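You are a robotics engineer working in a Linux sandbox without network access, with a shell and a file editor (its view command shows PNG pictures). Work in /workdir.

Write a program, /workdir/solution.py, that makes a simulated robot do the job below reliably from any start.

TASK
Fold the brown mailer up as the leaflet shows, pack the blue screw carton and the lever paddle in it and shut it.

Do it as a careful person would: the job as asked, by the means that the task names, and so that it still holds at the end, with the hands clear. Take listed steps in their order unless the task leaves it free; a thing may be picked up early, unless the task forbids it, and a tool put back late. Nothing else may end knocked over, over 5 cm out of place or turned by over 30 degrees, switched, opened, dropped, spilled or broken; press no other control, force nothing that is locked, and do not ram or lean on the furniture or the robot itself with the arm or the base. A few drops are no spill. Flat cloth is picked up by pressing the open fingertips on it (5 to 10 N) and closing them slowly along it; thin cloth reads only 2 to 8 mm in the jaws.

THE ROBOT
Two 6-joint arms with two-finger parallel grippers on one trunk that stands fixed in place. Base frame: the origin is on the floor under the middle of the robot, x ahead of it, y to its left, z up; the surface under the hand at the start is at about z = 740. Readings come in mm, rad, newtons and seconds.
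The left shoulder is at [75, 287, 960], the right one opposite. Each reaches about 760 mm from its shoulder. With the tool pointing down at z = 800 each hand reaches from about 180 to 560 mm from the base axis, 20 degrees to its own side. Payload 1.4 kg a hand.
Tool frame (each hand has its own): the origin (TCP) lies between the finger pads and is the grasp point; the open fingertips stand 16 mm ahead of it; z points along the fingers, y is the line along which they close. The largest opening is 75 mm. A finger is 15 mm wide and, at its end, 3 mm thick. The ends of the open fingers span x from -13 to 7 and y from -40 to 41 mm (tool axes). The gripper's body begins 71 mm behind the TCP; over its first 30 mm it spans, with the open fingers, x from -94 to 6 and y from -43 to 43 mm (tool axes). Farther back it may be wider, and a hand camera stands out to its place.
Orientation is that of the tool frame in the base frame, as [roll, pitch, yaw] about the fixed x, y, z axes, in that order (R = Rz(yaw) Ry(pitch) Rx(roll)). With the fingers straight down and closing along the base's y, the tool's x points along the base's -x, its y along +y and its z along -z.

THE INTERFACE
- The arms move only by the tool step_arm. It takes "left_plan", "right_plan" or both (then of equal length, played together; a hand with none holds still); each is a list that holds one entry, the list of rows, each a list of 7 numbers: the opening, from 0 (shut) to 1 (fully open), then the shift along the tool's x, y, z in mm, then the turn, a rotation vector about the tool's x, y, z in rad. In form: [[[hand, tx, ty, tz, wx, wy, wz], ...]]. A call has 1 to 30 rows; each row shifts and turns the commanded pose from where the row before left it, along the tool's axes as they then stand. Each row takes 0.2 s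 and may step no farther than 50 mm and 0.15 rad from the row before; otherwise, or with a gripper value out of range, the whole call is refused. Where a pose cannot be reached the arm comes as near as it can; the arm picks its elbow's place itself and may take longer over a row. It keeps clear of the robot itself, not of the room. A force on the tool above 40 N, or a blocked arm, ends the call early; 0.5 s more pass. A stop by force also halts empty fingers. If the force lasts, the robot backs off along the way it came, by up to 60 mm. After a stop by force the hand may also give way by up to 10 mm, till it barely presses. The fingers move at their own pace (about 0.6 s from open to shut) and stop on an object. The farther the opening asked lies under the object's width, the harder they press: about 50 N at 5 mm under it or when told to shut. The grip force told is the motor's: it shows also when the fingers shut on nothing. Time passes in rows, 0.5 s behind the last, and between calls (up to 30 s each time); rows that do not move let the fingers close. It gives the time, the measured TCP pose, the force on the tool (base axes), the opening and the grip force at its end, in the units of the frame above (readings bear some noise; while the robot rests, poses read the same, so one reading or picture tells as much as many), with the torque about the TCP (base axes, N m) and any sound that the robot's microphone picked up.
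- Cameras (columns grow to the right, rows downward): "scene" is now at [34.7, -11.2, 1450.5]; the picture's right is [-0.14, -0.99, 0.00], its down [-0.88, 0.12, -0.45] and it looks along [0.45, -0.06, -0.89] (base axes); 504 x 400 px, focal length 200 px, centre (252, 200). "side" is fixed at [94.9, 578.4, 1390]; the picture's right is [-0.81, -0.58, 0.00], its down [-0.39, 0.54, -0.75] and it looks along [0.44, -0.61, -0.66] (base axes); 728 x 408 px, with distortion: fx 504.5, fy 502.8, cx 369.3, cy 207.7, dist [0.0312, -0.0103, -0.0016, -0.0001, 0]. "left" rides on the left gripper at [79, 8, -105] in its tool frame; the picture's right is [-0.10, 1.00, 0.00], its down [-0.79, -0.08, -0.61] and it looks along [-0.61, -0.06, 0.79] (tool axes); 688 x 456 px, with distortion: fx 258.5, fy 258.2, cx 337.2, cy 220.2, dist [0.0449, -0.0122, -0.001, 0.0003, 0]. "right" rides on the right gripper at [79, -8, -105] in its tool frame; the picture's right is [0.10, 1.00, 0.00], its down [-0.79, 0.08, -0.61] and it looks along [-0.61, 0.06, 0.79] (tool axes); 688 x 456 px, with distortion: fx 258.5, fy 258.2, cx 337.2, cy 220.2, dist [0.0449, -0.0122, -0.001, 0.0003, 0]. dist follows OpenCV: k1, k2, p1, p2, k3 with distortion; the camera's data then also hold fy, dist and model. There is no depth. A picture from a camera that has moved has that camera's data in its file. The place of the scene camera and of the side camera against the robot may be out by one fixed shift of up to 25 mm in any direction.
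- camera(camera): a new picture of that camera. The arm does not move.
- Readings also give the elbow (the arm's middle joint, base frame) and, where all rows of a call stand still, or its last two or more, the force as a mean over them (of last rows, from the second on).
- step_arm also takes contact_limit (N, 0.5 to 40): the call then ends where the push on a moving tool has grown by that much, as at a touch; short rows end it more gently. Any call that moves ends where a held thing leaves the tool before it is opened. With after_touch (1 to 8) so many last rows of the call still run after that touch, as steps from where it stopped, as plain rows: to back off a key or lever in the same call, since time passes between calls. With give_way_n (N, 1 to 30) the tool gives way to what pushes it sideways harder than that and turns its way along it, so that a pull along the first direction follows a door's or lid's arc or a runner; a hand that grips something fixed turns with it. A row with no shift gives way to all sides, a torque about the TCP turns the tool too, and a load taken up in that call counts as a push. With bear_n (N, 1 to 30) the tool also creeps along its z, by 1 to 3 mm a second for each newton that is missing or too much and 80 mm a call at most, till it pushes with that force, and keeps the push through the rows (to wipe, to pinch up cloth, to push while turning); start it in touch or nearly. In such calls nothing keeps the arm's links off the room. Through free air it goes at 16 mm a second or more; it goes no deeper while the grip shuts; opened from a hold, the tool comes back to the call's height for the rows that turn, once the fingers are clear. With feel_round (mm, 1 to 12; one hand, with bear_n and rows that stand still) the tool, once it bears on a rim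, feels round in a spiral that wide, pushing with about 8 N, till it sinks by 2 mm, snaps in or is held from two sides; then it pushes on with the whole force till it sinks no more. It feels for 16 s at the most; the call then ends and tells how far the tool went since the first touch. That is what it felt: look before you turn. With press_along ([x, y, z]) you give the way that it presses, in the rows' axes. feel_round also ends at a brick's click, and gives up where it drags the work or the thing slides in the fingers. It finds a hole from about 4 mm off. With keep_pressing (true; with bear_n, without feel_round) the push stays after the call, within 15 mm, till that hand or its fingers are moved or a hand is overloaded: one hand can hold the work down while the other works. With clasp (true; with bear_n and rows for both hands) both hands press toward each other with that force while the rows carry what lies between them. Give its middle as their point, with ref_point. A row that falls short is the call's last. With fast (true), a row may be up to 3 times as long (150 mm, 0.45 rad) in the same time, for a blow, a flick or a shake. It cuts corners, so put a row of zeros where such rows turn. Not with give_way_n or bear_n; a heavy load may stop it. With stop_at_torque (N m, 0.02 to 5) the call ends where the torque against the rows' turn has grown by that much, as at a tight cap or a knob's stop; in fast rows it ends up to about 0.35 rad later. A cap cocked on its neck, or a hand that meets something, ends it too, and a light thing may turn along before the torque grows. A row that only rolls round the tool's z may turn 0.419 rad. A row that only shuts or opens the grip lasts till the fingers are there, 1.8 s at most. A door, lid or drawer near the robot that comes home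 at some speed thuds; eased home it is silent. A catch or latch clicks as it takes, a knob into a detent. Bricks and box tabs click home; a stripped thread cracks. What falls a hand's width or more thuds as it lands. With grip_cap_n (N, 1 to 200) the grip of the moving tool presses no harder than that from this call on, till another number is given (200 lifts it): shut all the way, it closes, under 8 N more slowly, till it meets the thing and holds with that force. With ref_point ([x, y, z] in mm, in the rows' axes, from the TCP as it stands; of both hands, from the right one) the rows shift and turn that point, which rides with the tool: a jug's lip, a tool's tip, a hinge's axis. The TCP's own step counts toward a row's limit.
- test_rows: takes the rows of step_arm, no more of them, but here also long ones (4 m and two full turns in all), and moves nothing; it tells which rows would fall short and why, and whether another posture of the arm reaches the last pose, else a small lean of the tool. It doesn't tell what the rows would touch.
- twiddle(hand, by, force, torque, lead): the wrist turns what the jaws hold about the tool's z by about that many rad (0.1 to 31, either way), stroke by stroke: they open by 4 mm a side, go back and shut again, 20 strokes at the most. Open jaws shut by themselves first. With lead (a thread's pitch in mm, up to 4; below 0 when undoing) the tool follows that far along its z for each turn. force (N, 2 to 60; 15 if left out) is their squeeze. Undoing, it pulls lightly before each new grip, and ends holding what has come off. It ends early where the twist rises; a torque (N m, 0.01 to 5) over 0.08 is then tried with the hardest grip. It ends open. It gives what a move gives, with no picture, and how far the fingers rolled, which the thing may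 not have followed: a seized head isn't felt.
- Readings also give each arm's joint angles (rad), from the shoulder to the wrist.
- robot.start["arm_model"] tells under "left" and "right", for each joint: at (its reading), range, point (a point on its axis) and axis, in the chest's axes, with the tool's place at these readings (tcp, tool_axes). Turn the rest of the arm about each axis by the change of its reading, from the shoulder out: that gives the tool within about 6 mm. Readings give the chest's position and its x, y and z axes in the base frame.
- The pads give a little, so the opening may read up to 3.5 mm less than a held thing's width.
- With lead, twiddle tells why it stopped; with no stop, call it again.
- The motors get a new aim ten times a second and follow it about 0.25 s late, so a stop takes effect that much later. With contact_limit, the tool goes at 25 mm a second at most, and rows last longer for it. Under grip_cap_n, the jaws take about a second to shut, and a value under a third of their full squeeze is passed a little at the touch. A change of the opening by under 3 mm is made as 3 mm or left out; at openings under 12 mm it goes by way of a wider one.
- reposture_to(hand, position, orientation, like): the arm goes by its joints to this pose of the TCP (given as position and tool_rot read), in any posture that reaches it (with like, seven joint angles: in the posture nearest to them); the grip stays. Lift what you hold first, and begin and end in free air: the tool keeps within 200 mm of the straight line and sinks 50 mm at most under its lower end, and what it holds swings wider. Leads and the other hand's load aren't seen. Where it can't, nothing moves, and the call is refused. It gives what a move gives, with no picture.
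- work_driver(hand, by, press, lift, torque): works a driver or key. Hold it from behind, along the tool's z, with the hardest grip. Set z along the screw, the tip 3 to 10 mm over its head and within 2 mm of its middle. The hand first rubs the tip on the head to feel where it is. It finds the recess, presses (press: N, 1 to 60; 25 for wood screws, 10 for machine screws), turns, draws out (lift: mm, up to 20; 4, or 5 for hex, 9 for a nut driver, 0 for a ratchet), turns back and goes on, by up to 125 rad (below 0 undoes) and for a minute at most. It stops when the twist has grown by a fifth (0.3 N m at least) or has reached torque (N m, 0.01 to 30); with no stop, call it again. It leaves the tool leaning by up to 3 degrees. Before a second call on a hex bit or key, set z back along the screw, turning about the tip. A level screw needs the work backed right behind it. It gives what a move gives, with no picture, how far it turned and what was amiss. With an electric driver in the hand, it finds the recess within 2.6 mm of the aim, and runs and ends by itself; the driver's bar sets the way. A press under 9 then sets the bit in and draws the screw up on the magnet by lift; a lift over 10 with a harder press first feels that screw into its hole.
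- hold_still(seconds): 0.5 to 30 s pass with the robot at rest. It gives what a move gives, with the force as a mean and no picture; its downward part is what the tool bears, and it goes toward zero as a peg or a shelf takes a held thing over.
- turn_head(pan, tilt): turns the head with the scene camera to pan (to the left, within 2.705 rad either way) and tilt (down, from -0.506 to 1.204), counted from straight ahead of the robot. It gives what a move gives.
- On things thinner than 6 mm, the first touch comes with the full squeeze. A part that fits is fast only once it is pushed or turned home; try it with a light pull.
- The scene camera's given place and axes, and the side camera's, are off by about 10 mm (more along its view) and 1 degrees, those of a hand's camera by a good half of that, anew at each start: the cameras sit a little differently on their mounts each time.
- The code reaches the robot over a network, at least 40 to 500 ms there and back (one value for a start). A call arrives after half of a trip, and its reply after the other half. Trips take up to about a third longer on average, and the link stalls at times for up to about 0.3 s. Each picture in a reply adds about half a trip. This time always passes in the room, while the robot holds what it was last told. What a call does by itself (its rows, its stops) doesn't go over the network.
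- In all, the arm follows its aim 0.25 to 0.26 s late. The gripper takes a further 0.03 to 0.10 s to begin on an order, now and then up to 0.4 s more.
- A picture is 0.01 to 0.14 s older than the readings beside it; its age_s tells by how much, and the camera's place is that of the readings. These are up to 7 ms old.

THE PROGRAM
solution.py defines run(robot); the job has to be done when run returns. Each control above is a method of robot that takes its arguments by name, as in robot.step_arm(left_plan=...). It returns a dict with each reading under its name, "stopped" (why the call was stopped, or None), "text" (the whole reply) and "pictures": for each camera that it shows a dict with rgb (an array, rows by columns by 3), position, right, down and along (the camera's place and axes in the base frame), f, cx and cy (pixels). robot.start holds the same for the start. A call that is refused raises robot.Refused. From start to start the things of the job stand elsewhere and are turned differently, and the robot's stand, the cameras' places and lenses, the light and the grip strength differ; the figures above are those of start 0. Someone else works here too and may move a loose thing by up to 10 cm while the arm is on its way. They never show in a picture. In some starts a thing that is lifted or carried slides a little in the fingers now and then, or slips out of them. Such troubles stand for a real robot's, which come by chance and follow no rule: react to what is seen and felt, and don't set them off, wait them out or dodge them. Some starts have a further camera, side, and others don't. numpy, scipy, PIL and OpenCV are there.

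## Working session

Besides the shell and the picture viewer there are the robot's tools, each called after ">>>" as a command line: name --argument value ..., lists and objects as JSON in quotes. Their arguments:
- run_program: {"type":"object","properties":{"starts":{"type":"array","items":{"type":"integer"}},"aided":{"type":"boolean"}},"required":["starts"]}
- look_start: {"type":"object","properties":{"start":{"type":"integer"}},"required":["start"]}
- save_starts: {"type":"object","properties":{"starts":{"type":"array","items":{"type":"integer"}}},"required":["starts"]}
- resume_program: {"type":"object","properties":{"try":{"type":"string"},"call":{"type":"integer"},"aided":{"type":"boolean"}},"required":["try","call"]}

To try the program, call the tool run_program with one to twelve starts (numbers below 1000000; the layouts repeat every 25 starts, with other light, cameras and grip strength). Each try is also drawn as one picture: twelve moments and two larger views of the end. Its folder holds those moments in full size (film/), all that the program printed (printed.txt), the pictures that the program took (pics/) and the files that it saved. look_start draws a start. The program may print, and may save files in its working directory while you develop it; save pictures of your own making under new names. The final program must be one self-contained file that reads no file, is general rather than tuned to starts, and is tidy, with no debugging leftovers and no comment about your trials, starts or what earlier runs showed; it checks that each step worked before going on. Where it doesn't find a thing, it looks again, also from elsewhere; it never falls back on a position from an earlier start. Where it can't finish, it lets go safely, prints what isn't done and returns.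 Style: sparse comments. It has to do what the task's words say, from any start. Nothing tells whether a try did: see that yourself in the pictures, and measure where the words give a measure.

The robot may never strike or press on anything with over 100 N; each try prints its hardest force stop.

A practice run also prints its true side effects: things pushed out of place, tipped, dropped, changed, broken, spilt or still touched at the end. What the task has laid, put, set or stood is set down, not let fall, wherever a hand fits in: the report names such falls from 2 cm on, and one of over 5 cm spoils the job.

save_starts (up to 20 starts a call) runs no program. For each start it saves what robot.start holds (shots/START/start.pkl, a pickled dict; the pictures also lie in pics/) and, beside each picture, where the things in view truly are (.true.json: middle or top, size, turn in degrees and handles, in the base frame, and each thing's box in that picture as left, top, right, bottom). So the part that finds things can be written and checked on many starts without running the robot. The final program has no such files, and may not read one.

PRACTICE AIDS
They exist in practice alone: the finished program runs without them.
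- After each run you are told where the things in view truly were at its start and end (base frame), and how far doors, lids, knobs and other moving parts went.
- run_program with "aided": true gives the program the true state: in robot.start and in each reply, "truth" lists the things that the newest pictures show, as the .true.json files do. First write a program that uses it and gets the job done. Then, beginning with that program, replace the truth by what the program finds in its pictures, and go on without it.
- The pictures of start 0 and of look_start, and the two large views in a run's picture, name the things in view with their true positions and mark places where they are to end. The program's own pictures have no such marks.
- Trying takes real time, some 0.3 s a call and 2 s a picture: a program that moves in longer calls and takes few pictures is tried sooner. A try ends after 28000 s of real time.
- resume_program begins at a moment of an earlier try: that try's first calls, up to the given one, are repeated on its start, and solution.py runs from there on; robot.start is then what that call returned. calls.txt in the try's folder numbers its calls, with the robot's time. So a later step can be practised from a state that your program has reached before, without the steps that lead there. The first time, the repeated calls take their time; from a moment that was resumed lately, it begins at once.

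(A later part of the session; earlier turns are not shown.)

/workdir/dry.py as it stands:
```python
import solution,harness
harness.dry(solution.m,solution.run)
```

```bash
cd /workdir; cat dev/p1_core.py
```

```text
"""Folds the roll-end mailer, packs the screw carton and the lever paddle, and shuts the lid."""
import cv2
import numpy as np
from scipy.optimize import least_squares
from scipy.spatial.transform import Rotation

TABLE = 740.0
CARD = 3.0
JOINTS = [0, 1, 3, 4, 5, 6]
STIFFNESS = np.array([80, 80, 80, 10, 10, 10.0])
TIP = np.array([1.5, 0, 16.0])
UP = np.array([0, 0, 1.0])


class Failed(Exception):
    pass


# ---------------------------------------------------------------- geometry

def turn(v):
    return Rotation.from_rotvec(v).as_matrix()


def turn_of(R):
    return Rotation.from_matrix(R).as_rotvec()


def about(axis, degrees):
    return turn(np.radians(degrees) * np.asarray(axis, float))


def pose(p=(0, 0, 0), R=None):
    T = np.eye(4)
    T[:3, 3] = p
    if R is not None:
        T[:3, :3] = R
    return T


def inv(T):
    return pose(-T[:3, :3].T @ T[:3, 3], T[:3, :3].T)


def apply(T, P):
    return np.asarray(P, float) @ T[:3, :3].T + T[:3, 3]


def nudge(x):
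    return pose(x[:3], turn(np.asarray(x[3:6]) / 1000))


def flat(x, y, yaw):
    return pose([x, y, TABLE], about(UP, yaw))


def yaw_of(T):
    return np.degrees(np.arctan2(T[1, 0], T[0, 0]))


def wrap(degrees):
    return (degrees + 180) % 360 - 180


def facing(heading=0, pitch=0, roll=0):
    """Fingers down, camera looking along heading; pitch swings them that way, roll to its left."""
    return about(UP, heading) @ about([1, 0, 0], roll) @ about([0, -1, 0], pitch) @ np.diag([-1.0, 1, -1])


def raised(T, dz):
    return pose(T[:3, 3] + dz * UP, T[:3, :3])


def between(A, B, t):
    R = A[:3, :3] @ turn(turn_of(A[:3, :3].T @ B[:3, :3]) * t)
    return pose(A[:3, 3] + (B[:3, 3] - A[:3, 3]) * t, R)


def gap(A, B):
    return np.linalg.norm(A[:3, 3] - B[:3, 3]), np.linalg.norm(turn_of(A[:3, :3].T @ B[:3, :3]))


def unit(v):
    v = np.asarray(v, float)
    return v / (np.linalg.norm(v, axis=-1, keepdims=True) + 1e-9)


# ---------------------------------------------------------------- arms

class Arm:
    """One arm: its kinematics, its calibration and its joint friction."""

    SPREAD = np.array([10, 10, 8, 15, 15, 15, 20, 30, 30, 45, 35, 25, 5, 5, 8, 12, 12, 12, 2, 1.5, 1.5])
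    PRIOR = np.r_[np.zeros(18), 4, 1.5, 1.5]

    def __init__(self, name, start):
        self.name, self.side = name, 1 if name == "left" else -1
        model = start["arm_model"][name]
        chest = pose(start["chest position"], np.array(start["chest axes"]).T)
        self.zero = np.array(model["at"])[JOINTS]
        self.range = np.array(model["range"])[JOINTS]
        self.points = apply(chest, np.array(model["point"])[JOINTS])
        self.axes = unit(np.array(model["axis"])[JOINTS] @ chest[:3, :3].T)
        self.home = chest @ pose(model["tcp"], Rotation.from_matrix(np.array(model["tool_axes"]).T).as_matrix())
        self.mount = inv(self.home) @ Picture(start["pictures"][name]).place
        self.cal = self.PRIOR.copy()
        self.q, self.aim = self.zero.copy(), self.zero.copy()
        self.sent = self.home.copy()
        self.drag = {1: np.array([6, 21, 12, 19, 19, 15.0]) / 1000, -1: np.array([-6, -26, -19, -19, -19, -15.0]) / 1000}
        self.grip = 1.0
        self.opening = 75.0
        self.goal = self.tip()

    def chain(self, q):
        T, axes, points = np.eye(4), [], []
        for R, p, a in zip(turn(self.axes * (q - self.zero)[:, None]), self.points, self.axes):
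            axes.append(T[:3, :3] @ a)
            points.append(T[:3, :3] @ p + T[:3, 3])
            T = T @ pose(p - R @ p, R)
        return T @ self.home, np.array(axes), np.array(points)

    def jacobian(self, q, point=(0, 0, 0)):
        T, axes, points = self.chain(q)
        T = T @ pose(point)
        return T, np.vstack([np.cross(axes, T[:3, 3] - points).T, axes.T])

    def footing(self, cal):
        centre = pose([400, 0, 800])
        return centre @ nudge(cal[:6]) @ inv(centre)

    def lag(self):
        return self.aim - self.q

    def links(self, q=None, lag=None, cal=None):
        """Joint angles of the links: the readings, less the gears' play, plus the offsets."""
        q, lag = self.q if q is None else q, self.lag() if lag is None else lag
        cal = self.cal if cal is None else cal
        return q + (cal[6:12] - np.r_[cal[18:21], 0, 0, 0] * np.tanh(lag / 0.005)) / 1000

    def tool(self, q=None, lag=None, cal=None):
        cal = self.cal if cal is None else cal
        return self.footing(cal) @ self.chain(self.links(q, lag, cal))[0]

    def tip(self):
        return self.tool() @ pose(TIP)

    def camera(self, q=None, lag=None, cal=None):
        cal = self.cal if cal is None else cal
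        return self.tool(q, lag, cal) @ self.mount @ nudge(cal[12:18])

    def solve(self, T, q):
        """Link angles that put the fingertips at T, and how far they miss."""
        T = inv(self.footing(self.cal)) @ T
        limits = self.range + self.cal[6:12, None] / 1000 + [0.05, -0.05]
        weight = np.array([1, 1, 1, 200, 200, 200.0])
        for _ in range(50):
            F, J = self.jacobian(q, TIP)
            error = np.r_[T[:3, 3] - F[:3, 3], turn_of(T[:3, :3] @ F[:3, :3].T)] * weight
            if np.linalg.norm(error) < 0.05:
                break
            J = J * weight[:, None]
            step = np.linalg.solve(J.T @ J + 25 * np.eye(6), J.T @ error)
            q = np.clip(q + step * min(1, 0.4 / np.abs(step).max()), limits[:, 0], limits[:, 1])
        return q, np.linalg.norm(error)

    def reaches(self, T):
        return self.solve(T, self.links())[1] < 1

    def bearing(self, spot):
        d = np.asarray(spot)[:2] - self.points[0, :2]
        return np.degrees(np.arctan2(d[1], d[0]))

    def leaning(self, spot, heading, lean=0, sway=0, room=0):
        """A pose with the fingers leant away from the shoulder, and further if the reach needs it."""
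        out = about(UP, self.bearing(spot))
        for extra in range(0, 70, 3):
            T = pose(spot, out @ about([1, 0, 0], sway) @ about([0, -1, 0], lean + extra) @ out.T @ facing(heading))
            if self.reaches(T) and self.reaches(raised(T, room)):
                return T
        raise Failed(f"the {self.name} hand cannot reach {np.round(spot)}")

    def load(self, q):
        T, J = self.jacobian(q, [-44, 0, -130])
        return np.array([1, 0.35 + 0.65 * abs(J[2, 1]) / 380, 1, 1, 1, 1])

    def aims(self, path, pushes):
        """Motor aims along a path of fingertip poses, leading each joint by its friction."""
        q = self.links()
        extreme, way, out = q.copy(), np.zeros(6), []
        slack = np.array([1.2, 1.5, 1.5, 3, 4, 6]) / 1000
        play = np.r_[self.cal[18:21], 0, 0, 0] / 1000
        for T, push in zip(path, pushes):
            q, miss = self.solve(T, q)
            if miss > 12:
                raise Failed(f"the {self.name} hand cannot reach {np.round(T[:3, 3])}")
            moved = q - extreme
            way = np.where(np.abs(moved) > slack, np.sign(moved), way)
            extreme = np.where(moved * way > 0, q, extreme)
            ahead, behind = self.drag[1] * self.load(q) + play, self.drag[-1] * self.load(q) - play
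            lead = np.where(way > 0, ahead, np.where(way < 0, behind, np.clip(self.lag(), 0.6 * behind, 0.6 * ahead)))
            if push is not None:
                lead = lead + self.jacobian(q, TIP)[1][:len(push)].T @ push / 1000 / STIFFNESS
            out.append(np.clip(q - self.cal[6:12] / 1000 + lead, self.range[:, 0] + 0.004, self.range[:, 1] - 0.004))
        self.way = way
        return out

    def learn(self, before):
        """Updates the friction from a move through free air."""
        lag = self.lag() / self.load(self.q)
        for j in range(6):
            way = int(self.way[j])
            if way and (self.q[j] - before[j]) * way > 0.004 and 0.3 < lag[j] / self.drag[way][j] < 2.2:
                self.drag[way][j] += 0.3 * (lag[j] - self.drag[way][j])


class Rig:
    """Both arms and the cameras."""

    def __init__(self, robot):
        self.robot = robot
        self.left, self.right = Arm("left", robot.start), Arm("right", robot.start)
        self.arms = (self.left, self.right)
        self.sounds = []

    def take(self, reply):
        for arm in self.arms:
            arm.q = np.array(reply[arm.name + "_joint angles"])[JOINTS]
            arm.opening = reply[arm.name + "_opening"]
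        self.sounds += [line for line in reply["text"].splitlines() if "sound" in line or "heard" in line]
        return reply

    def send(self, aims, grips=None, **options):
        """Plays motor aims, one per row, for one or both arms."""
        grips = grips or {}
        rows, last = {arm: [] for arm in aims}, {arm: arm.sent for arm in aims}
        for i in range(max(map(len, aims.values()))):
            new = {arm: arm.chain(q[min(i, len(q) - 1)])[0] for arm, q in aims.items()}
            parts = 1 + max(int(max(d / 49, a / 0.147)) for d, a in (gap(last[arm], new[arm]) for arm in aims))
            for arm in aims:
                if arm in grips:
                    arm.grip = grips[arm][min(i, len(grips[arm]) - 1)]
                steps = [between(last[arm], new[arm], k / parts) for k in range(parts + 1)]
                for A, B in zip(steps, steps[1:]):
                    D = inv(A) @ B
                    rows[arm].append([float(v) for v in np.r_[arm.grip, D[:3, 3], turn_of(D[:3, :3])]])
            last = new
        for k in range(0, len(next(iter(rows.values()))), 30):
            reply = self.take(self.robot.step_arm(**{arm.name + "_plan": [r[k:k + 30]] for arm, r in rows.items()}, **options))
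            trouble = reply["stopped"] or next((key for key in reply if "reach" in key or "short" in key), None)
            if trouble:
                self.resync(aims)
                raise Failed(f"a move was cut short: {trouble} {reply.get(trouble, '')}")
        for arm, q in aims.items():
            arm.sent, arm.aim = last[arm], q[-1]

    def resync(self, arms):
        for arm in arms:
            arm.aim, arm.sent = arm.q.copy(), arm.chain(arm.q)[0]
            arm.goal = arm.tip()

    def follow(self, paths, push=None, grips=None, free=False, rest=1, **options):
        """Takes the fingertips along paths (a pose per row), pushing with the given forces."""
        aims, before = {}, {}
        for arm, path in paths.items():
            force = (push or {}).get(arm)
            forces = [None] * len(path) if force is None else np.broadcast_to(force, (len(path), np.shape(force)[-1]))
            aims[arm] = arm.aims(path, forces)
            aims[arm] += aims[arm][-1:] * rest
            before[arm], arm.goal = arm.q, path[-1]
        self.send(aims, grips, **options)
        if free:
            for arm in paths:
                arm.learn(before[arm])

    def line(self, start, poses, step):
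        path = []
        for B in poses:
            distance, angle = gap(start, B)
            count = max(1, int(np.ceil(max(distance / step, angle / min(0.13, step / 100)))))
            path += [between(start, B, (i + 1) / count) for i in range(count)]
            start = B
        return path

    def move(self, goals, step=40, free=True, exact=0, **options):
        """Straight lines through one or more poses for each arm; exact is a tolerance in mm."""
        paths = {arm: self.line(arm.goal, T if isinstance(T, list) else [T], step) for arm, T in goals.items()}
        self.follow(paths, free=free, **options)
        for _ in range(3 if exact else 0):
            off = {arm: [arm.goal] for arm in goals if gap(arm.tip(), arm.goal)[0] > exact}
            if not off:
                break
            self.trim(off)

    def travel(self, goals, **options):
        """Goes by the joints, rising on the way where the fingertips would dip."""
        paths = {}
        for arm, poses in goals.items():
            paths[arm], start = [], arm.goal
            a = arm.solve(start, arm.links())[0]
            for end in poses if isinstance(poses, list) else [poses]:
                b = arm.solve(end, a)[0]
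                distance, angle = gap(start, end)
                count = 1 + int(max(distance / 40, angle / 0.125))
                for t in np.arange(1, count) / count:
                    T = arm.footing(arm.cal) @ arm.chain(a + (b - a) * t)[0] @ pose(TIP)
                    lifted = raised(T, max(0, min(start[2, 3], end[2, 3]) - T[2, 3]))
                    paths[arm].append(lifted if arm.solve(lifted, a + (b - a) * t)[1] < 5 else T)
                paths[arm].append(end)
                a, start = b, end
        self.follow(paths, free=True, **options)

    def trim(self, arms):
        aims = {}
        for arm in arms:
            miss = arm.solve(arm.goal, arm.links())[0] - arm.links()
            fresh = arm.aims([arm.goal], [None])[0]
            onward = (miss * arm.lag() > 0) & (np.abs(arm.lag()) > 0.5 * np.abs(fresh - arm.q - miss))
            aims[arm] = [np.where(onward, arm.aim + miss, fresh)] * 2
        self.send(aims)

    def jaws(self, grips, **options):
        self.send({arm: [arm.aim] * 2 for arm in grips}, {arm: [g] for arm, g in grips.items()}, **options)

    def look(self, arm=None):
        name = arm.name if arm else "scene"
        picture = Picture(self.robot.camera(camera=name)["pictures"][name])
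        if arm:
            T, J = arm.jacobian(arm.q)
            now = picture.place @ inv(arm.mount)
            arm.q = arm.q + np.linalg.solve(J, np.r_[now[:3, 3] - T[:3, 3], turn_of(now[:3, :3] @ T[:3, :3].T)])
            picture.arm, picture.q, picture.lag, picture.place = arm, arm.q.copy(), arm.lag(), arm.camera()
        return picture


# ---------------------------------------------------------------- pictures

class Picture:
    def __init__(self, data):
        self.rgb = np.asarray(data["rgb"])
        self.focal = np.array([data["f"], data.get("fy", data["f"])])
        self.centre = np.array([data["cx"], data["cy"]])
        self.dist = np.array(data.get("dist", [0] * 5), float)
        axes = Rotation.from_matrix(np.array([data["right"], data["down"], data["along"]]).T).as_matrix()
        self.place = pose(data["position"], axes)
        self.arm = None

    def project(self, P, place=None):
        T = self.place if place is None else place
        c = (np.asarray(P, float) - T[:3, 3]) @ T[:3, :3]
        x, y = (c[..., i] / np.maximum(c[..., 2], 1e-2) for i in (0, 1))
        k1, k2, p1, p2, _ = self.dist
        r = np.minimum(x * x + y * y, 3.2)
        k = 1 + k1 * r + k2 * r * r
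        xy = np.stack([x * k + 2 * p1 * x * y + p2 * (r + 2 * x * x), y * k + p1 * (r + 2 * y * y) + 2 * p2 * x * y], -1)
        return self.centre + self.focal * xy

    def sample(self, image, uv, outside=np.nan):
        uv = np.clip(uv, -1e4, 1e4).astype(np.float32)
        return cv2.remap(image, uv[..., 0], uv[..., 1], cv2.INTER_LINEAR, borderValue=(outside,) * 3)

    def channels(self):
        """Brightness, red over blue, and that ratio relative to the card's own."""
        if not hasattr(self, "cache"):
            rgb = cv2.GaussianBlur(self.rgb.astype(np.float32), (0, 0), 0.7)
            light, red = rgb.mean(2) + 8, rgb[..., 0] - rgb[..., 2]
            warmth = red / light
            warm = warmth[(warmth > 0.3) & (light > 45)]
            self.cache = light, red, warmth - (np.median(warm) if warm.size > 300 else 0.55)
        return self.cache
```

```bash
cd /workdir; cat dev/p2_see.py
```

```text
# ---------------------------------------------------------------- the mailer's panels

def mirrored(half):
    return half + [(-x, y) for x, y in half[::-1]]


def panel_table():
    """For each panel: its parent, a point on its crease, the way it points when flat, its outline."""
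    panels = {
        "floor": (None, (0, 0), 0, mirrored([(93.2, -56.5), (93.2, 56.5)])),
        "front": ("floor", (0, -56.5), -90, mirrored([(10, -121.4), (90, -121.4), (90, -56.5)])),
        "back": ("floor", (0, 56.5), 90, mirrored([(90, 56.5), (90, 121.4)])),
        "lid": ("back", (0, 121.4), 90, mirrored([(82.3, 121.4), (82.3, 231.1)])),
        "tuck": ("lid", (0, 231.1), 90, mirrored([(77, 231.1), (77, 270), (71.5, 283.5), (58, 289.5)])),
    }
    ear = [(90, 59.5), (141, 59.5), (141, 104), (120, 117.5), (90, 118.5)]
    wing = [(82.3, 124), (100, 129.5), (110, 137), (125, 153), (138, 170), (138, 204), (82.3, 223)]
    for s in (1, -1):
        for name, parent, (x, y), shape in (
                ("front ear", "front", (90, -89), [(x, -y) for x, y in ear]), ("back ear", "back", (90, 89), ear),
                ("wing", "lid", (82.3, 187), wing),
                ("outer", "floor", (93.2, 0), [(93.2, -58), (158.4, -58), (158.4, 58), (93.2, 58)]),
                ("rim", ("outer", s), (158.4, 0), [(158.4, -54.4), (165.2, -54.3), (165.2, 54.3), (158.4, 54.4)]),
                ("inner", ("rim", s), (165.2, 0), [(165.2, -54), (227.5, -51), (227.5, 51), (165.2, 54)])):
            panels[name, s] = (parent, (s * x, y), 90 - 90 * s, [(s * x, y) for x, y in shape])
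    return panels


PANELS = panel_table()


def crease(name):
    """A crease's frame on the flat blank: x points along the flap, z up, the origin in mid card."""
    _, (x, y), way, _ = PANELS[name]
    return pose([x, y, CARD / 2], about(UP, way))


CREASES = {name: (crease(name), inv(crease(name))) for name in PANELS}


def folded(angles):
    """Where each panel is, in the mailer's frame, for these crease angles."""
    places = {None: np.eye(4)}
    for name, (parent, *_) in PANELS.items():
        c, s = np.cos(np.radians(angles.get(name, 0))), np.sin(np.radians(angles.get(name, 0)))
        there, back = CREASES[name]
        places[name] = places[parent] @ there @ np.array([[c, 0, -s, 0], [0, 1, 0, 0], [s, 0, c, 0], [0, 0, 0, 1]]) @ back
    del places[None]
    return places


# ---------------------------------------------------------------- the flat blank

# The blank's frame: origin under the middle of its floor, x to its right, y toward the lid.
HALF_WIDTH, HALF_DEPTH, WALL = 93.2, 56.5, 65.0
BLANK = [(0, -121.4), (90, -121.4), (93, -118.5), (120, -117.5), (141, -104), (141, -58), (158, -58), (159, -54.4),
         (227.5, -51), (227.5, 51), (159, 54.4), (158, 58), (141, 58), (141, 104), (120, 117.5), (88, 119), (88, 125),
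         (100, 129.5), (110, 137), (125, 153), (138, 170), (138, 204), (82, 223), (77, 231), (77, 270), (71.5, 283.5),
         (58, 289.5), (0, 289.5)]
CUT_EDGES = {
    "front": [[(12, -121.4), (88, -121.4)]],
    "front ear": [[(93, -118.5), (120, -117.5), (141, -104), (141, -64)]],
    "side": [[(144, -58), (157, -58)], [(160, -54.3), (227.5, -51), (227.5, -41)], [(227.5, -17), (227.5, 17)],
             [(227.5, 41), (227.5, 51), (160, 54.3)], [(157, 58), (144, 58)]],
    "back ear": [[(141, 64), (141, 104), (120, 117.5), (105, 118)]],
    "lid": [[(100, 129.5), (110, 137), (125, 153), (138, 170), (138, 204), (84, 222.5)],
            [(77, 234), (77, 270), (71.5, 283.5), (58, 289.5), (0, 289.5)]],
}


def outline(parts=CUT_EDGES, sides=(1, -1)):
    """Points along the blank's cut edges, with their outward normals."""
    points, normals = [], []
    for line in (np.array(line, float) for part in parts for line in CUT_EDGES[part]):
        for a, b in zip(line, line[1:]):
            count, t = max(1, int(np.linalg.norm(b - a) / 4)), unit(b - a)
            for k in range(count):
                x, y = a + (b - a) * (k + 0.5) / count
                points += [[s * x, y, CARD] for s in sides]
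                normals += [[s * t[1], -t[0], 0] for s in sides]
    return np.array(points), np.array(normals)


def find_edges(picture, place, points, normals, reach):
    """Looks across each outline point for the step from card to background."""
    light, red, tone = picture.channels()
    points = points.copy()
    points[((place[:3, 3] - points) * normals).sum(1) > 0, 2] -= CARD / 2
    uv = picture.project(points, place)
    along = picture.project(points + np.cross(UP, normals), place) - uv
    across = unit(np.c_[along[:, 1], -along[:, 0]])
    across *= np.sign(((picture.project(points + normals, place) - uv) * across).sum(1))[:, None]
    steps = np.arange(-reach - 3, reach + 3.1, 0.5)
    light, red, tone = (picture.sample(c, uv[:, None] + across[:, None] * steps[:, None]) for c in (light, red, tone))
    drop = red[:, 4:-8] - red[:, 8:-4]
    fits = (tone[:, :-12] > -0.22) & (tone[:, 12:] < -0.36) & (light[:, 12:] > 0.72 * light[:, :-12])
    score = np.where(fits, np.nan_to_num(drop), 0)
    rows, best = np.arange(len(uv)), np.clip(score.argmax(1), 1, score.shape[1] - 2)
    a, b, c = (drop[rows, best + k] for k in (-1, 0, 1))
    offset = steps[6:-6][best] + 0.5 * np.clip(0.5 * (a - c) / np.minimum(a - 2 * b + c, -1e-3), -1, 1)
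    good = (score[rows, best] > 6) & np.isfinite(offset) & ((points - place[:3, 3]) @ place[:3, 2] > 30)
    return points[good], (uv + across * offset[:, None])[good], across[good]


def edge_errors(picture, place, edges):
    points, uv, across = edges
    return ((picture.project(points, place) - uv) * across).sum(1)


def fit_camera(picture, place, model):
    """The camera's place in the blank's frame, from the outline; None if it does not fit."""
    for reach in (40, 25, 12, 5, 3):
        edges = find_edges(picture, place, *model, reach)
        if len(edges[0]) < 60:
            return None
        fit = least_squares(lambda x: np.r_[edge_errors(picture, place @ nudge(x), edges), x[:3] / 20, x[3:] / 100],
                            np.zeros(6), loss="cauchy", f_scale=max(0.6, reach / 6), x_scale=[1, 1, 1, 5, 5, 5])
        place = place @ nudge(fit.x)
    if np.median(np.abs(fit.fun)) > 0.6:
        return None
    return place, fit.jac.T @ fit.jac


def fit_blank(pictures, blank, model, reaches=(20, 10, 4)):
    """Slides and turns the blank on the table till its outline fits the pictures."""
    def shifted(x):
        return blank @ pose([x[0], x[1], 0], about(UP, x[2] / 3))

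    for reach in reaches:
        found = [(p, find_edges(p, inv(blank) @ p.place, *model, reach)) for p in pictures]
        count = sum(len(edges[0]) for _, edges in found)
        if count < 20:
            return blank, 0
        fit = least_squares(lambda x: np.concatenate([edge_errors(p, inv(shifted(x)) @ p.place, e) for p, e in found] + [x / 20]),
                            np.zeros(3), loss="cauchy", f_scale=max(1, reach / 5))
        blank = shifted(fit.x)
    return blank, int((np.abs(fit.fun) < 2).sum())


class TopView:
    """A picture laid out on a level plane."""

    def __init__(self, picture, z=TABLE, x=(80, 900), y=(-750, 750), size=4.0):
        self.size, self.origin = size, np.array([x[0], y[0]], float)
        X, Y = np.meshgrid(np.arange(*x, size), np.arange(*y, size), indexing="ij")
        self.xy = np.stack([X, Y], -1)
        uv = picture.project(np.stack([X, Y, np.full(X.shape, z)], -1))
        self.light, self.red, self.tone = (picture.sample(c, uv) for c in picture.channels())
        self.rgb = picture.sample(picture.rgb.astype(np.float32), uv)


def search_blank(picture):
    """The best place and turn for the blank's shape among the brown of the scene picture."""
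    view = TopView(picture, x=(-100, 1100), y=(-900, 900), size=6.0)
    brown = np.where(np.isnan(view.tone), 0, np.where(view.tone > -0.25, 1, -1)).astype(np.float32)
    shape = np.array(BLANK + [(-x, y) for x, y in BLANK[::-1]])
    best = (-np.inf, None)
    for yaw in range(0, 360, 4):
        corners = shape @ about(UP, yaw)[:2, :2].T / view.size + 55
        mask = cv2.fillPoly(np.zeros((111, 111), np.uint8), [np.round(corners[:, ::-1] * 16).astype(np.int32)], 1, shift=4)
        ring = cv2.dilate(mask, np.ones((7, 7), np.uint8)) - mask
        match = cv2.matchTemplate(brown, (mask / mask.sum() - 0.5 * ring / ring.sum()).astype(np.float32), cv2.TM_CCORR)
        i, j = np.unravel_index(match.argmax(), match.shape)
        if match[i, j] > best[0]:
            best = (match[i, j], flat(*view.xy[i + 55, j + 55], yaw))
    return best[1] if best[0] > 0.9 else None


def fingertip_pixels(pictures):
    """Where the two open fingertips are in a hand camera: they stay dark whatever lies behind."""
    bright = np.percentile([cv2.GaussianBlur(p.rgb.max(2).astype(np.float32), (0, 0), 0.6) for p in pictures], 60, axis=0)
    found = []
    for side in (-1, 1):
        u, v = pictures[0].project([5, side * 39.3, 14.8], pictures[0].arm.mount).astype(int)
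        window = bright[v - 45:v + 60, u - 45:u + 45]
        level = (np.percentile(window[-25:], 15) + np.median(window[:25])) / 2
        _, labels = cv2.connectedComponents((window < level).astype(np.uint8))
        rows, columns = np.nonzero(labels == np.bincount(labels[-1], labels[-1] > 0).argmax())
        end = rows < rows.min() + 5
        if rows.min() == 0 or end.sum() > 60:
            return None
        found.append([u - 45 + columns[end].mean(), v - 45 + rows[end].mean()])
    return np.array(found)


def calibrate(arms, views, tips, blanks):
    """Fits both arms' errors and the blank's places to hand pictures of the blank.

    A view is (picture, the camera's place in the blank's frame, its weight, index into blanks).
    """
    size = len(Arm.PRIOR)
    floor = np.diag(np.array([0.6, 0.6, 0.6, 3, 3, 3]) ** 2)
    weights = [np.linalg.cholesky(np.linalg.inv(np.linalg.inv(info) + floor)).T for _, _, info, _ in views]

    def split(x):
        moved = [B @ pose([a, b, 0], about(UP, c / 3)) for B, (a, b, c) in zip(blanks, x[2 * size:].reshape(-1, 3))]
        return {arm: x[i * size:(i + 1) * size] for i, arm in enumerate(arms)}, moved

    def errors(x):
        cals, moved = split(x)
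        out = []
        for (picture, place, _, index), weight in zip(views, weights):
            D = inv(moved[index] @ place) @ picture.arm.camera(picture.q, picture.lag, cals[picture.arm])
            out.append(weight @ np.r_[D[:3, 3], 1000 * turn_of(D[:3, :3])])
        for arm, cal in cals.items():
            picture = next(view[0] for view in views if view[0].arm is arm)
            seen = picture.project([[5, -39.3, 14.8], [5, 39.3, 14.8]], arm.mount @ nudge(cal[12:18]))
            out += [(seen - tips[arm]).ravel() / 0.5, (cal - Arm.PRIOR) / Arm.SPREAD]
        return np.concatenate(out)

    fit = least_squares(errors, np.r_[arms[0].cal, arms[1].cal, np.zeros(3 * len(blanks))], loss="soft_l1", f_scale=2.0, max_nfev=15)
    cals, moved = split(fit.x)
    for arm in arms:
        arm.cal = cals[arm]
    return moved, np.sqrt((fit.fun[:6 * len(views)].reshape(-1, 6) ** 2).mean(1))
```

```bash
cd /workdir; cat dev/p3_job.py; cat dev/harness.py; cat dev/coll.py; cat chk.sh last.sh
```

```text
# ---------------------------------------------------------------- the job

class Job(Rig):
    def __init__(self, robot):
        super().__init__(robot)
        self.views, self.blanks, self.tips = [], [], {}
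        self.box = None

    def at(self, x, y, z, heading=0, pitch=0, roll=0):
        """A fingertip pose in the box's frame; heading counts from the direction of the lid."""
        return self.box @ pose([x, y, z], facing(90 + heading, pitch, roll))

    def where(self, arm):
        return apply(inv(self.box), arm.tip()[:3, 3])

    def parked(self, arm):
        return pose([290, arm.side * 420, 950], facing(arm.side * 10))

    def park(self, *arms):
        self.travel({arm: [raised(arm.goal, max(0, 900 - arm.goal[2, 3])), self.parked(arm)] for arm in arms or self.arms})

    def find_blank(self):
        self.park()
        for pan, tilt in ((0, 1.1), (0.25, 1.0), (-0.25, 1.0)):
            self.take(self.robot.turn_head(pan=pan, tilt=tilt))
            self.scene = self.look()
            blank = search_blank(self.scene)
            if blank is not None:
                self.box = fit_blank([self.scene], blank, outline(), (4, 3, 2))[0]
                return
        raise Failed("the flat mailer is not in sight")

    def viewpoint(self, arm, target, height, swing, lean, sway):
        """A pose from which the hand's camera sees the target above its own fingers."""
        spot = target + height * UP
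        for _ in range(4):
            T = arm.leaning(spot, arm.bearing(spot) + arm.side * swing, lean, arm.side * sway)
            camera = T @ pose(-TIP) @ arm.mount
            ray = camera[:3, :3] @ [0, -0.3, 1]
            spot = spot + 0.8 * (target - camera[:3, 3] - ray * (target[2] - camera[2, 3]) / ray[2])
            spot[0] = max(spot[0], 260)
        return T

    def survey(self, stations):
        """Both hands look at the flat blank from several sides; this calibrates them."""
        model, index = outline(), len(self.blanks)
        self.blanks.append(self.box)
        middle = apply(self.box, [0, 50, 0])
        for arm in self.arms:
            pictures = []
            for dx, dy, *station in stations:
                T = self.viewpoint(arm, middle + [dx, arm.side * dy, 0], *station)
                self.travel({arm: T})
                pictures.append(self.look(arm))
                fit = fit_camera(pictures[-1], inv(self.box) @ pictures[-1].place, model)
                if fit:
                    self.views.append((pictures[-1], *fit, index))
            if arm not in self.tips:
                self.tips[arm] = fingertip_pixels(pictures)
            self.park(arm)
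        self.blanks, misfit = calibrate(self.arms, self.views, self.tips, self.blanks)
        self.box = self.blanks[-1]
        note("calibration", np.round(misfit, 1), *(np.round(a.cal, 1) for a in self.arms))
        for arm in self.arms:
            arm.goal = arm.tip()


STATIONS = [(-60, 110, 150, 0, 0, 0), (-40, 60, 110, 50, 5, -20), (0, 30, 130, 95, 10, 10), (0, -40, 70, 30, 25, 15),
            (-70, 0, 100, -20, -10, -10), (-30, 30, 140, -60, 10, 15), (20, 90, 90, -95, 20, -10), (-40, 120, 60, -20, 30, 0),
            (-90, 20, 60, -50, 5, 15)]


def down(force):
    return np.array([0, 0, -float(force), 0, 0, 0])


class Fork:
    """Poses of a hand whose jaws open across a crease: u runs along the flat flap, z out of the card."""

    def __init__(self, arm, frame, way=None, pitch=0):
        self.frame, self.pitch = frame, pitch
        self.floor = CARD / 2 + 5.5 * abs(np.sin(np.radians(pitch)))
        self.way = way or (1 if wrap(yaw_of(frame) - arm.bearing(frame[:3, 3])) < 0 else -1)

    def __call__(self, u, z, lean=0, width=0):
        """The inner fingertip at (u, z), or the outer one if width is negative; lean points the fingers outward."""
        a = np.radians(lean)
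        spot = [u + width / 2 * np.cos(a), 0, z + width / 2 * np.sin(a)]
        return self.frame @ pose(spot, facing(90 * self.way, self.pitch, -self.way * lean))

    def polar(self, angle, radius, lean=0, width=0, under=0):
        a = np.radians(angle)
        return self(radius * np.cos(a) + under * np.sin(a), radius * np.sin(a) - under * np.cos(a), lean, width)

    def weight(self, T, downward, inward, offset):
        """A push that acts that far toward the inner finger."""
        force = -downward * UP - inward * self.frame[:3, 0]
        return np.r_[force, np.cross(T[:3, 1] * self.way * offset, force)]


class Folder(Job):
    angles = {}

    def hinge(self, name, along=0):
        return self.box @ folded(self.angles)[PANELS[name][0]] @ CREASES[name][0] @ pose([0, along, 0])

    def approach(self, goals, height=70, **options):
        """Travels to well above the poses and comes down to just over them."""
        self.travel({arm: raised(T, height) for arm, T in goals.items()}, **options)
        self.move({arm: raised(T, 7) for arm, T in goals.items()}, step=18, free=False)

    def land(self, goals, force, **options):
        self.follow({arm: [raised(T, z) for z in (4, 1.5, 0, 0)] for arm, T in goals.items()},
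                    push={arm: [down(f * force) for f in (0, 0.2, 0.6, 1)] for arm in goals}, **options)

    def rise(self, *arms, height=70):
        self.follow({arm: [raised(arm.tip(), z) for z in (0, 4, 15, 40, height)] for arm in arms})

    def squeeze(self, arm, fork, length, cap):
        """Stands the open fingers astride a flap, the inner one just behind its crease, and shuts them gently."""
        wide = min(75, length + 13)
        self.move({arm: fork(-3, fork.floor + 6, -3, wide)}, step=12, free=False, grips={arm: [wide / 75]})
        path = [fork(-3, fork.floor + h, -4, wide) for h in (3, 0, 0)] + [fork(-3, fork.floor, -4, w) for w in np.linspace(wide, length + 2, 5)]
        self.follow({arm: path}, push={arm: [fork.weight(T, f, 0, wide / 7) for T, f in zip(path, (3, 12) + (22,) * 6)]},
                    grips={arm: [wide / 75] * 3 + [0]}, grip_cap_n=cap, rest=2)
        dbg('squeezed', arm, fork.frame)

    def stroke(self, arm, fork, top):
        """Tips a squeezed flap up by rolling the hand over the inner finger; tells whether the edge stayed in the grip."""
        held = arm.opening
        path = [fork(-2, fork.floor, a, held) for a in [-1, 3, 8, *np.linspace(13, top, 2 + int((top - 13) / 7))]]
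        self.follow({arm: path}, push={arm: [fork.weight(T, 21, 1.5, held / 2) for T in path]})
        kept = arm.opening > held - 12
        dbg('stroke', arm, fork.frame)
        z = fork.floor
        self.follow({arm: [fork(-3, z + 3, top - 3, held + 3), fork(-3, z + 7, top - 8, 75)]
                     + [fork(-3, z + 14, a, 75) for a in np.linspace(top - 14, 0, 2 + int(top / 9))]}, grips={arm: [1]}, grip_cap_n=200)
        return kept

    def pinch_up(self, arm, fork):
        """Goes on shutting the jaws, so that the flap's edge climbs the outer finger till the flap stands."""
        for _ in range(8):
            if arm.opening < 7:
                return
            widths = np.maximum(arm.opening - np.array([4, 8, 12]), CARD)
            path = [fork(-2.5, fork.floor, 0, w) for w in widths]
            self.follow({arm: path}, push={arm: [fork.weight(T, min(18, 3 + w / 2), 0, w / 2) for T, w in zip(path, widths)]}, rest=0)
            dbg('pinching', arm, fork.frame)

    def carry(self, arm, fork, goal):
        """Slides the mailer to goal by the standing wall in the jaws."""
        grip = inv(self.box) @ fork(-CARD / 2, 4, 0, CARD)
        distance, angle = gap(self.box, goal)
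        count = 2 + int(max(distance / 20, angle / 0.09))
        self.follow({arm: [raised(between(self.box, goal, k / count) @ grip, 5) for k in range(count + 1)] + [goal @ grip]}, rest=2)
        B = arm.tip() @ inv(grip)
        self.box = flat(B[0, 3], B[1, 3], yaw_of(B))
        self.jaws({arm: 0.8}, grip_cap_n=200)
        self.rise(arm, height=100)

    def hold(self, arm, x, y, heading, pitch, roll=0, z=CARD):
        T = self.at(x, y, z, heading, pitch, roll)
        self.approach({arm: T}, grips={arm: [0]}, grip_cap_n=10)
        self.land({arm: T}, 22)
"""dev only: builds the program from its parts, adds checkpoints, logging and debug pictures"""
import os, sys, pickle, types, glob, time, traceback
import numpy as np
np.set_printoptions(precision=1,suppress=True,linewidth=220)
def load():
    m=types.ModuleType('prog'); sys.modules['prog']=m; m.note=note; m.dbg=dbg
    for f in sorted(glob.glob('/workdir/dev/p[0-9]_*.py')): exec(compile(open(f).read(),f,'exec'),m.__dict__)
    return m
LOG=[None]
def note(*a):
    s=' '.join(str(round(float(x),1)) if isinstance(x,(float,np.floating)) else str(x) for x in a)
    if LOG[0] is None: print(s)
    else: LOG[0].write(s+'\n'); LOG[0].flush()
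class Wrap:
    def __init__(s,robot,n=0): s.r=robot; s.n=n; s.start=robot.start; s.Refused=robot.Refused; s.truth=robot.start.get('truth'); s.last=__import__('collections').defaultdict(int,robot.start); s.T={}
    def __getattr__(s,k):
        f=getattr(s.r,k)
        def g(**kw):
            t=time.time(); r=f(**kw); s.n+=1; a=s.T.setdefault(k,[0,0,0]); a[0]+=1; a[1]+=time.time()-t; a[2]+=r.get('time_s',s.last.get('time_s',0))-s.last.get('time_s',0); TIMES.update(s.T)
            if r.get('truth'): s.truth=r['truth']; KNOW.update({t['name']:t for t in r['truth']})
            if 'time_s' in r: s.last=r
            for key in r:
                if key not in KNOWN and key!='stops so far' and not key.startswith(('left_','right_')) and 'joints allow' not in key: note('  [',s.n,key,':',r[key],']')
            if r.get('stopped'): note('  [',s.n,'STOPPED',r['stopped'],']')
            return r
        return g
KNOWN={'stopped','text','time_s','chest position','chest axes','head pan, tilt','truth','pictures','taken'}
def short(n): return n.replace('brown mailer ','').replace('right ','R').replace('left ','L').replace(' wall','').replace('front ear','fe').replace('back ear','be').replace('lid wing','wing')
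def state(job,tag='',cams=('scene',)):
    """takes pictures (so the truth is fresh) and logs the true angles"""
    if DRY[0]: return {}
    T={t['name']:t for t in job.robot.truth or []} if not cams else {}
    for c in cams:
        p=job.look({'left':job.left,'right':job.right}.get(c)); SHOTS.append((f'{job.robot.n} {tag}',p.rgb,c))
        for t in job.robot.truth or []: T[t['name']]=t
        KNOW.update({t['name']:t for t in job.robot.truth or []})
        pickle.dump((p,dict(KNOW),job.box,tag),open(f'view_{job.robot.n}.pkl','wb'))
    m=T.get('brown mailer',{})
    note(f'#{job.robot.n}',tag,'| box',m.get('centre'),m.get('yaw'),m.get('tilt'),'|',' '.join(f"{short(n)}={t['now']:.0f}" for n,t in sorted(T.items()) if 'now' in t and abs(t['now'])>1.5))
    return T
SHOTS=[]; KNOW={}; TIMES={}
def sheet():
    import cv2
    if not SHOTS: return
    ims=[]
    for tag,rgb,c in SHOTS:
        rgb=np.asarray(rgb)
        if c=='scene': rgb=rgb[90:290,110:394]
        elif c!='side': rgb=rgb[60:340,130:544]
        im=cv2.resize(rgb,(560,380),interpolation=cv2.INTER_CUBIC); im=(255*(im/255.)**0.8).astype(np.uint8)
        cv2.putText(im,tag,(5,20),0,0.6,(255,255,0),2); ims.append(im)
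    for k in range(0,len(ims),12):
        P=ims[k:k+12]; P+=[P[0]*0]*(-len(P)%3)
        cv2.imwrite(f'sheet{k//12}.jpg',np.vstack([np.hstack(P[i:i+3]) for i in range(0,len(P),3)])[:,:,::-1],[1,88])
def mark(job,name):
    w=job.robot; job.robot=None
    for p in [v[0] for v in job.views]+[getattr(job,'scene',None)]:
        if p is not None and hasattr(p,'cache'): del p.cache
    pickle.dump((job,w.n),open(f'ck_{name}.pkl','wb')); job.robot=w
    note('== checkpoint',name,'call',w.n,'t',w.last.get('time_s'))
def begin(robot,m,ck=None):
    LOG[0]=open('log.txt','w')
    if ck is None: job=m.Job(Wrap(robot))
    else: job,n=pickle.load(open(f'/workdir/runs/{ck[0]}/ck_{ck[1]}.pkl','rb')); job.robot=Wrap(robot,n)
    JOB[0]=job; return job
JOB=[None]
def guard(f):
    def run(robot):
        t=time.time()
        try: f(robot)
        except Exception: note(traceback.format_exc()[-900:])
        finally: sheet(); JOB[0] and mark(JOB[0],'end'); note('real s',time.time()-t,{k:np.round(v) for k,v in TIMES.items()})
    return run
class Dry:
    """offline stand-in: the arms go exactly where they are sent"""
    Refused=Exception; start={}
    def __getattr__(s,k): return lambda **kw:{}
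def dry(m,run):
    """runs run(robot) without the robot, to check reach"""
    import harness, io
    import coll
    def send(self,aims,grips=None,**o):
        worst=[]
        for i in range(max(map(len,aims.values()))):
            for arm,q in aims.items():
                arm.aim=q[min(i,len(q)-1)]
                if grips and arm in grips: arm.grip=grips[arm][min(i,len(grips[arm])-1)]; arm.opening=75*arm.grip
            L,R=self.arms; worst.append(coll.clear(L,L.aim,L.grip,R,R.aim,R.grip))
        w=np.min(worst,0); ROWS[0]+=len(worst)+4
        if w.min()<15: note('  !! clearance arms/platform',w,[f'{f.name}:{f.lineno}' for f in traceback.extract_stack() if 'p3' in f.filename or 'solution' in f.filename])
        for arm,q in aims.items(): arm.q=arm.solve(arm.goal,q[-1])[0]-arm.cal[6:12]/1000
    m.Rig.send=send; m.Rig.take=lambda s,r:r
    DRY[0]=True; os.makedirs('/tmp/dry',exist_ok=True); os.chdir('/tmp/dry'); run(Dry()); print(open('log.txt').read()[-4000:],'robot s',ROWS[0]*0.2)
DRY=[False]; ROWS=[0]; TRACE=[]

def dbg(tag,arm=None,frame=None,cams=()):
    """logs true angles and the arm's tip (and tilt) in a frame"""
    j=JOB[0]; m=sys.modules['prog']
    if DRY[0]: return
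    T=state(j,tag,cams)
    if arm is not None:
        F=m.inv(j.box if frame is None else frame); P=F@arm.tip(); G=F@arm.goal
        note('     tip',P[:3,3],'goal',G[:3,3],'rot err',np.degrees(m.turn_of(P[:3,:3]@G[:3,:3].T)),'open',arm.opening,'grip',j.robot.last[arm.name+'_grip_force'])
    return T
def cheat(j,cams=('scene',),tag='truth'):
    """box pose and angles from the truth (start 8 gauge)"""
    if DRY[0]: return
    m=sys.modules['prog']; T=state(j,tag,cams); b=T['brown mailer']; old=j.box
    j.box=m.flat(b['centre'][0]-14.8,b['centre'][1]-2.4,b['yaw']-0.3); D=m.inv(j.box)@old
    note('     believed box was off by',D[:2,3],m.yaw_of(D)); return T
"""dev only: rough sphere model of the arms"""
import numpy as np
S=np.array([[3,1.5,1.5,11,5,1],[3,-4,3,-4,8,1],[3,-8,5,-22,12,1],[3,-28,5,-25,9,1],[3,-5,12,-50,13,1],[3,-45,10,-48,15,1],[3,-80,12,-52,14,1],
 [3,-10,26,-85,17,0],[3,-78,26,-85,17,0],[3,-44,22,-85,20,0],[3,-44,0,-115,28,0],[3,-44,0,-145,28,0],[3,84,0,-112,15,0],[3,45,0,-114,8,0],[3,15,0,-114,8,0],
 [2,5,0,-1,34,0],[1,70,3,9,31,0],[1,67,0,-31,31,0],[0,1,19,6,34,0],[0,0,10,-61,24,0],[0,0,0,-131,24,0],[0,0,16,-235,42,0]],float)
LK=S[:,0].astype(int)
def unit(v): return v/np.linalg.norm(v)
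def frames(a,q):
    T,ax,pt=a.chain(q); c=T[:3,:3]@[-44,0,-166]+T[:3,3]; x=ax[4]*np.sign(ax[4]@(pt[4]-c))
    def F(o,z,x):
        z=unit(z); x=unit(x-z*(x@z)); M=np.eye(4); M[:3,:3]=np.array([x,np.cross(z,x),z]).T; M[:3,3]=o; return M
    u=np.cross(x,ax[3])
    return np.array([F(pt[3],pt[3]-pt[2],np.cross(ax[3],pt[3]-pt[2])),F(c,u*np.sign(u@(c-pt[3])),x),F(c,T[:3,2],x),T])
def balls(a,q,g):
    F=frames(a,q)[LK]; out=[]
    for s in (1,-1):
        p=S[:,1:4]*[1,s,1]+s*g*37.5*S[:,5:6]*[0,1,0]; out.append(np.einsum('sij,sj->si',F[:,:3,:3],p)+F[:,:3,3])
    return np.concatenate(out),np.r_[S[:,4],S[:,4]]
def clear(L,qL,gL,R,qR,gR):
    (a,r),(b,_)=balls(L,qL,gL),balls(R,qR,gR)
    p=np.r_[a,b]; d=np.stack([p[:,0]-170,np.abs(p[:,2]-850)-35],-1)
    return (np.linalg.norm(a[:,None]-b[None],axis=-1)-r[:,None]-r).min(),(np.linalg.norm(np.maximum(d,0),axis=-1)-np.r_[r,r]).min()
_P={}
def panel_points(m):
    import cv2
    if not _P:
        for n,(_,_,_,poly) in m.PANELS.items():
            poly=np.array(poly,float); pts=[a+(b-a)*t for a,b in zip(poly,np.roll(poly,-1,0)) for t in np.linspace(0,1,2+int(np.linalg.norm(b-a)/5))]
            lo,hi=poly.min(0),poly.max(0)
            pts+=[(x,y) for x in np.arange(lo[0],hi[0],8) for y in np.arange(lo[1],hi[1],8) if cv2.pointPolygonTest(poly.astype(np.float32),(float(x),float(y)),False)>0]
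            _P[n]=np.c_[np.array(pts),np.full(len(pts),1.5)]
    return _P
def to_box(m,arm,q,g,box,angles,rmin=11,skip=()):
    """least clearance of the hand's bigger spheres to the panels: (mm, panel, sphere index)"""
    b,r=balls(arm,q,g); b=m.apply(arm.footing(arm.cal),b); idx=np.nonzero(r>=rmin)[0]; best=(1e9,)
    for n,T in m.folded(angles).items():
        if n in skip or n[0] in skip: continue
        d=np.linalg.norm(m.apply(box@T,panel_points(m)[n])[:,None]-b[idx],axis=-1).min(0)-r[idx]-1.5
        if d.min()<best[0]: best=(round(float(d.min())),n,int(idx[d.argmin()]%len(S)))
    return best
def to_table(arm,q,g):
    b,r=balls(arm,q,g); return round(float((b[:,2]-r)[r>=8].min()-740))
#!/bin/bash
cd /workdir; python dry.py 2>&1 | grep -E '!!|Error|Failed|robot s|solution.py' | cut -c1-220
#!/bin/bash
rm -f /workdir/v/sheet*; d=$(ls -d /workdir/runs/* | tail -1); echo $d; cat $d/log.txt; tail -1 $d/calls.txt; for f in $d/sheet*.jpg; do [ -f $f ] && cp $f /workdir/v/; done; true
```

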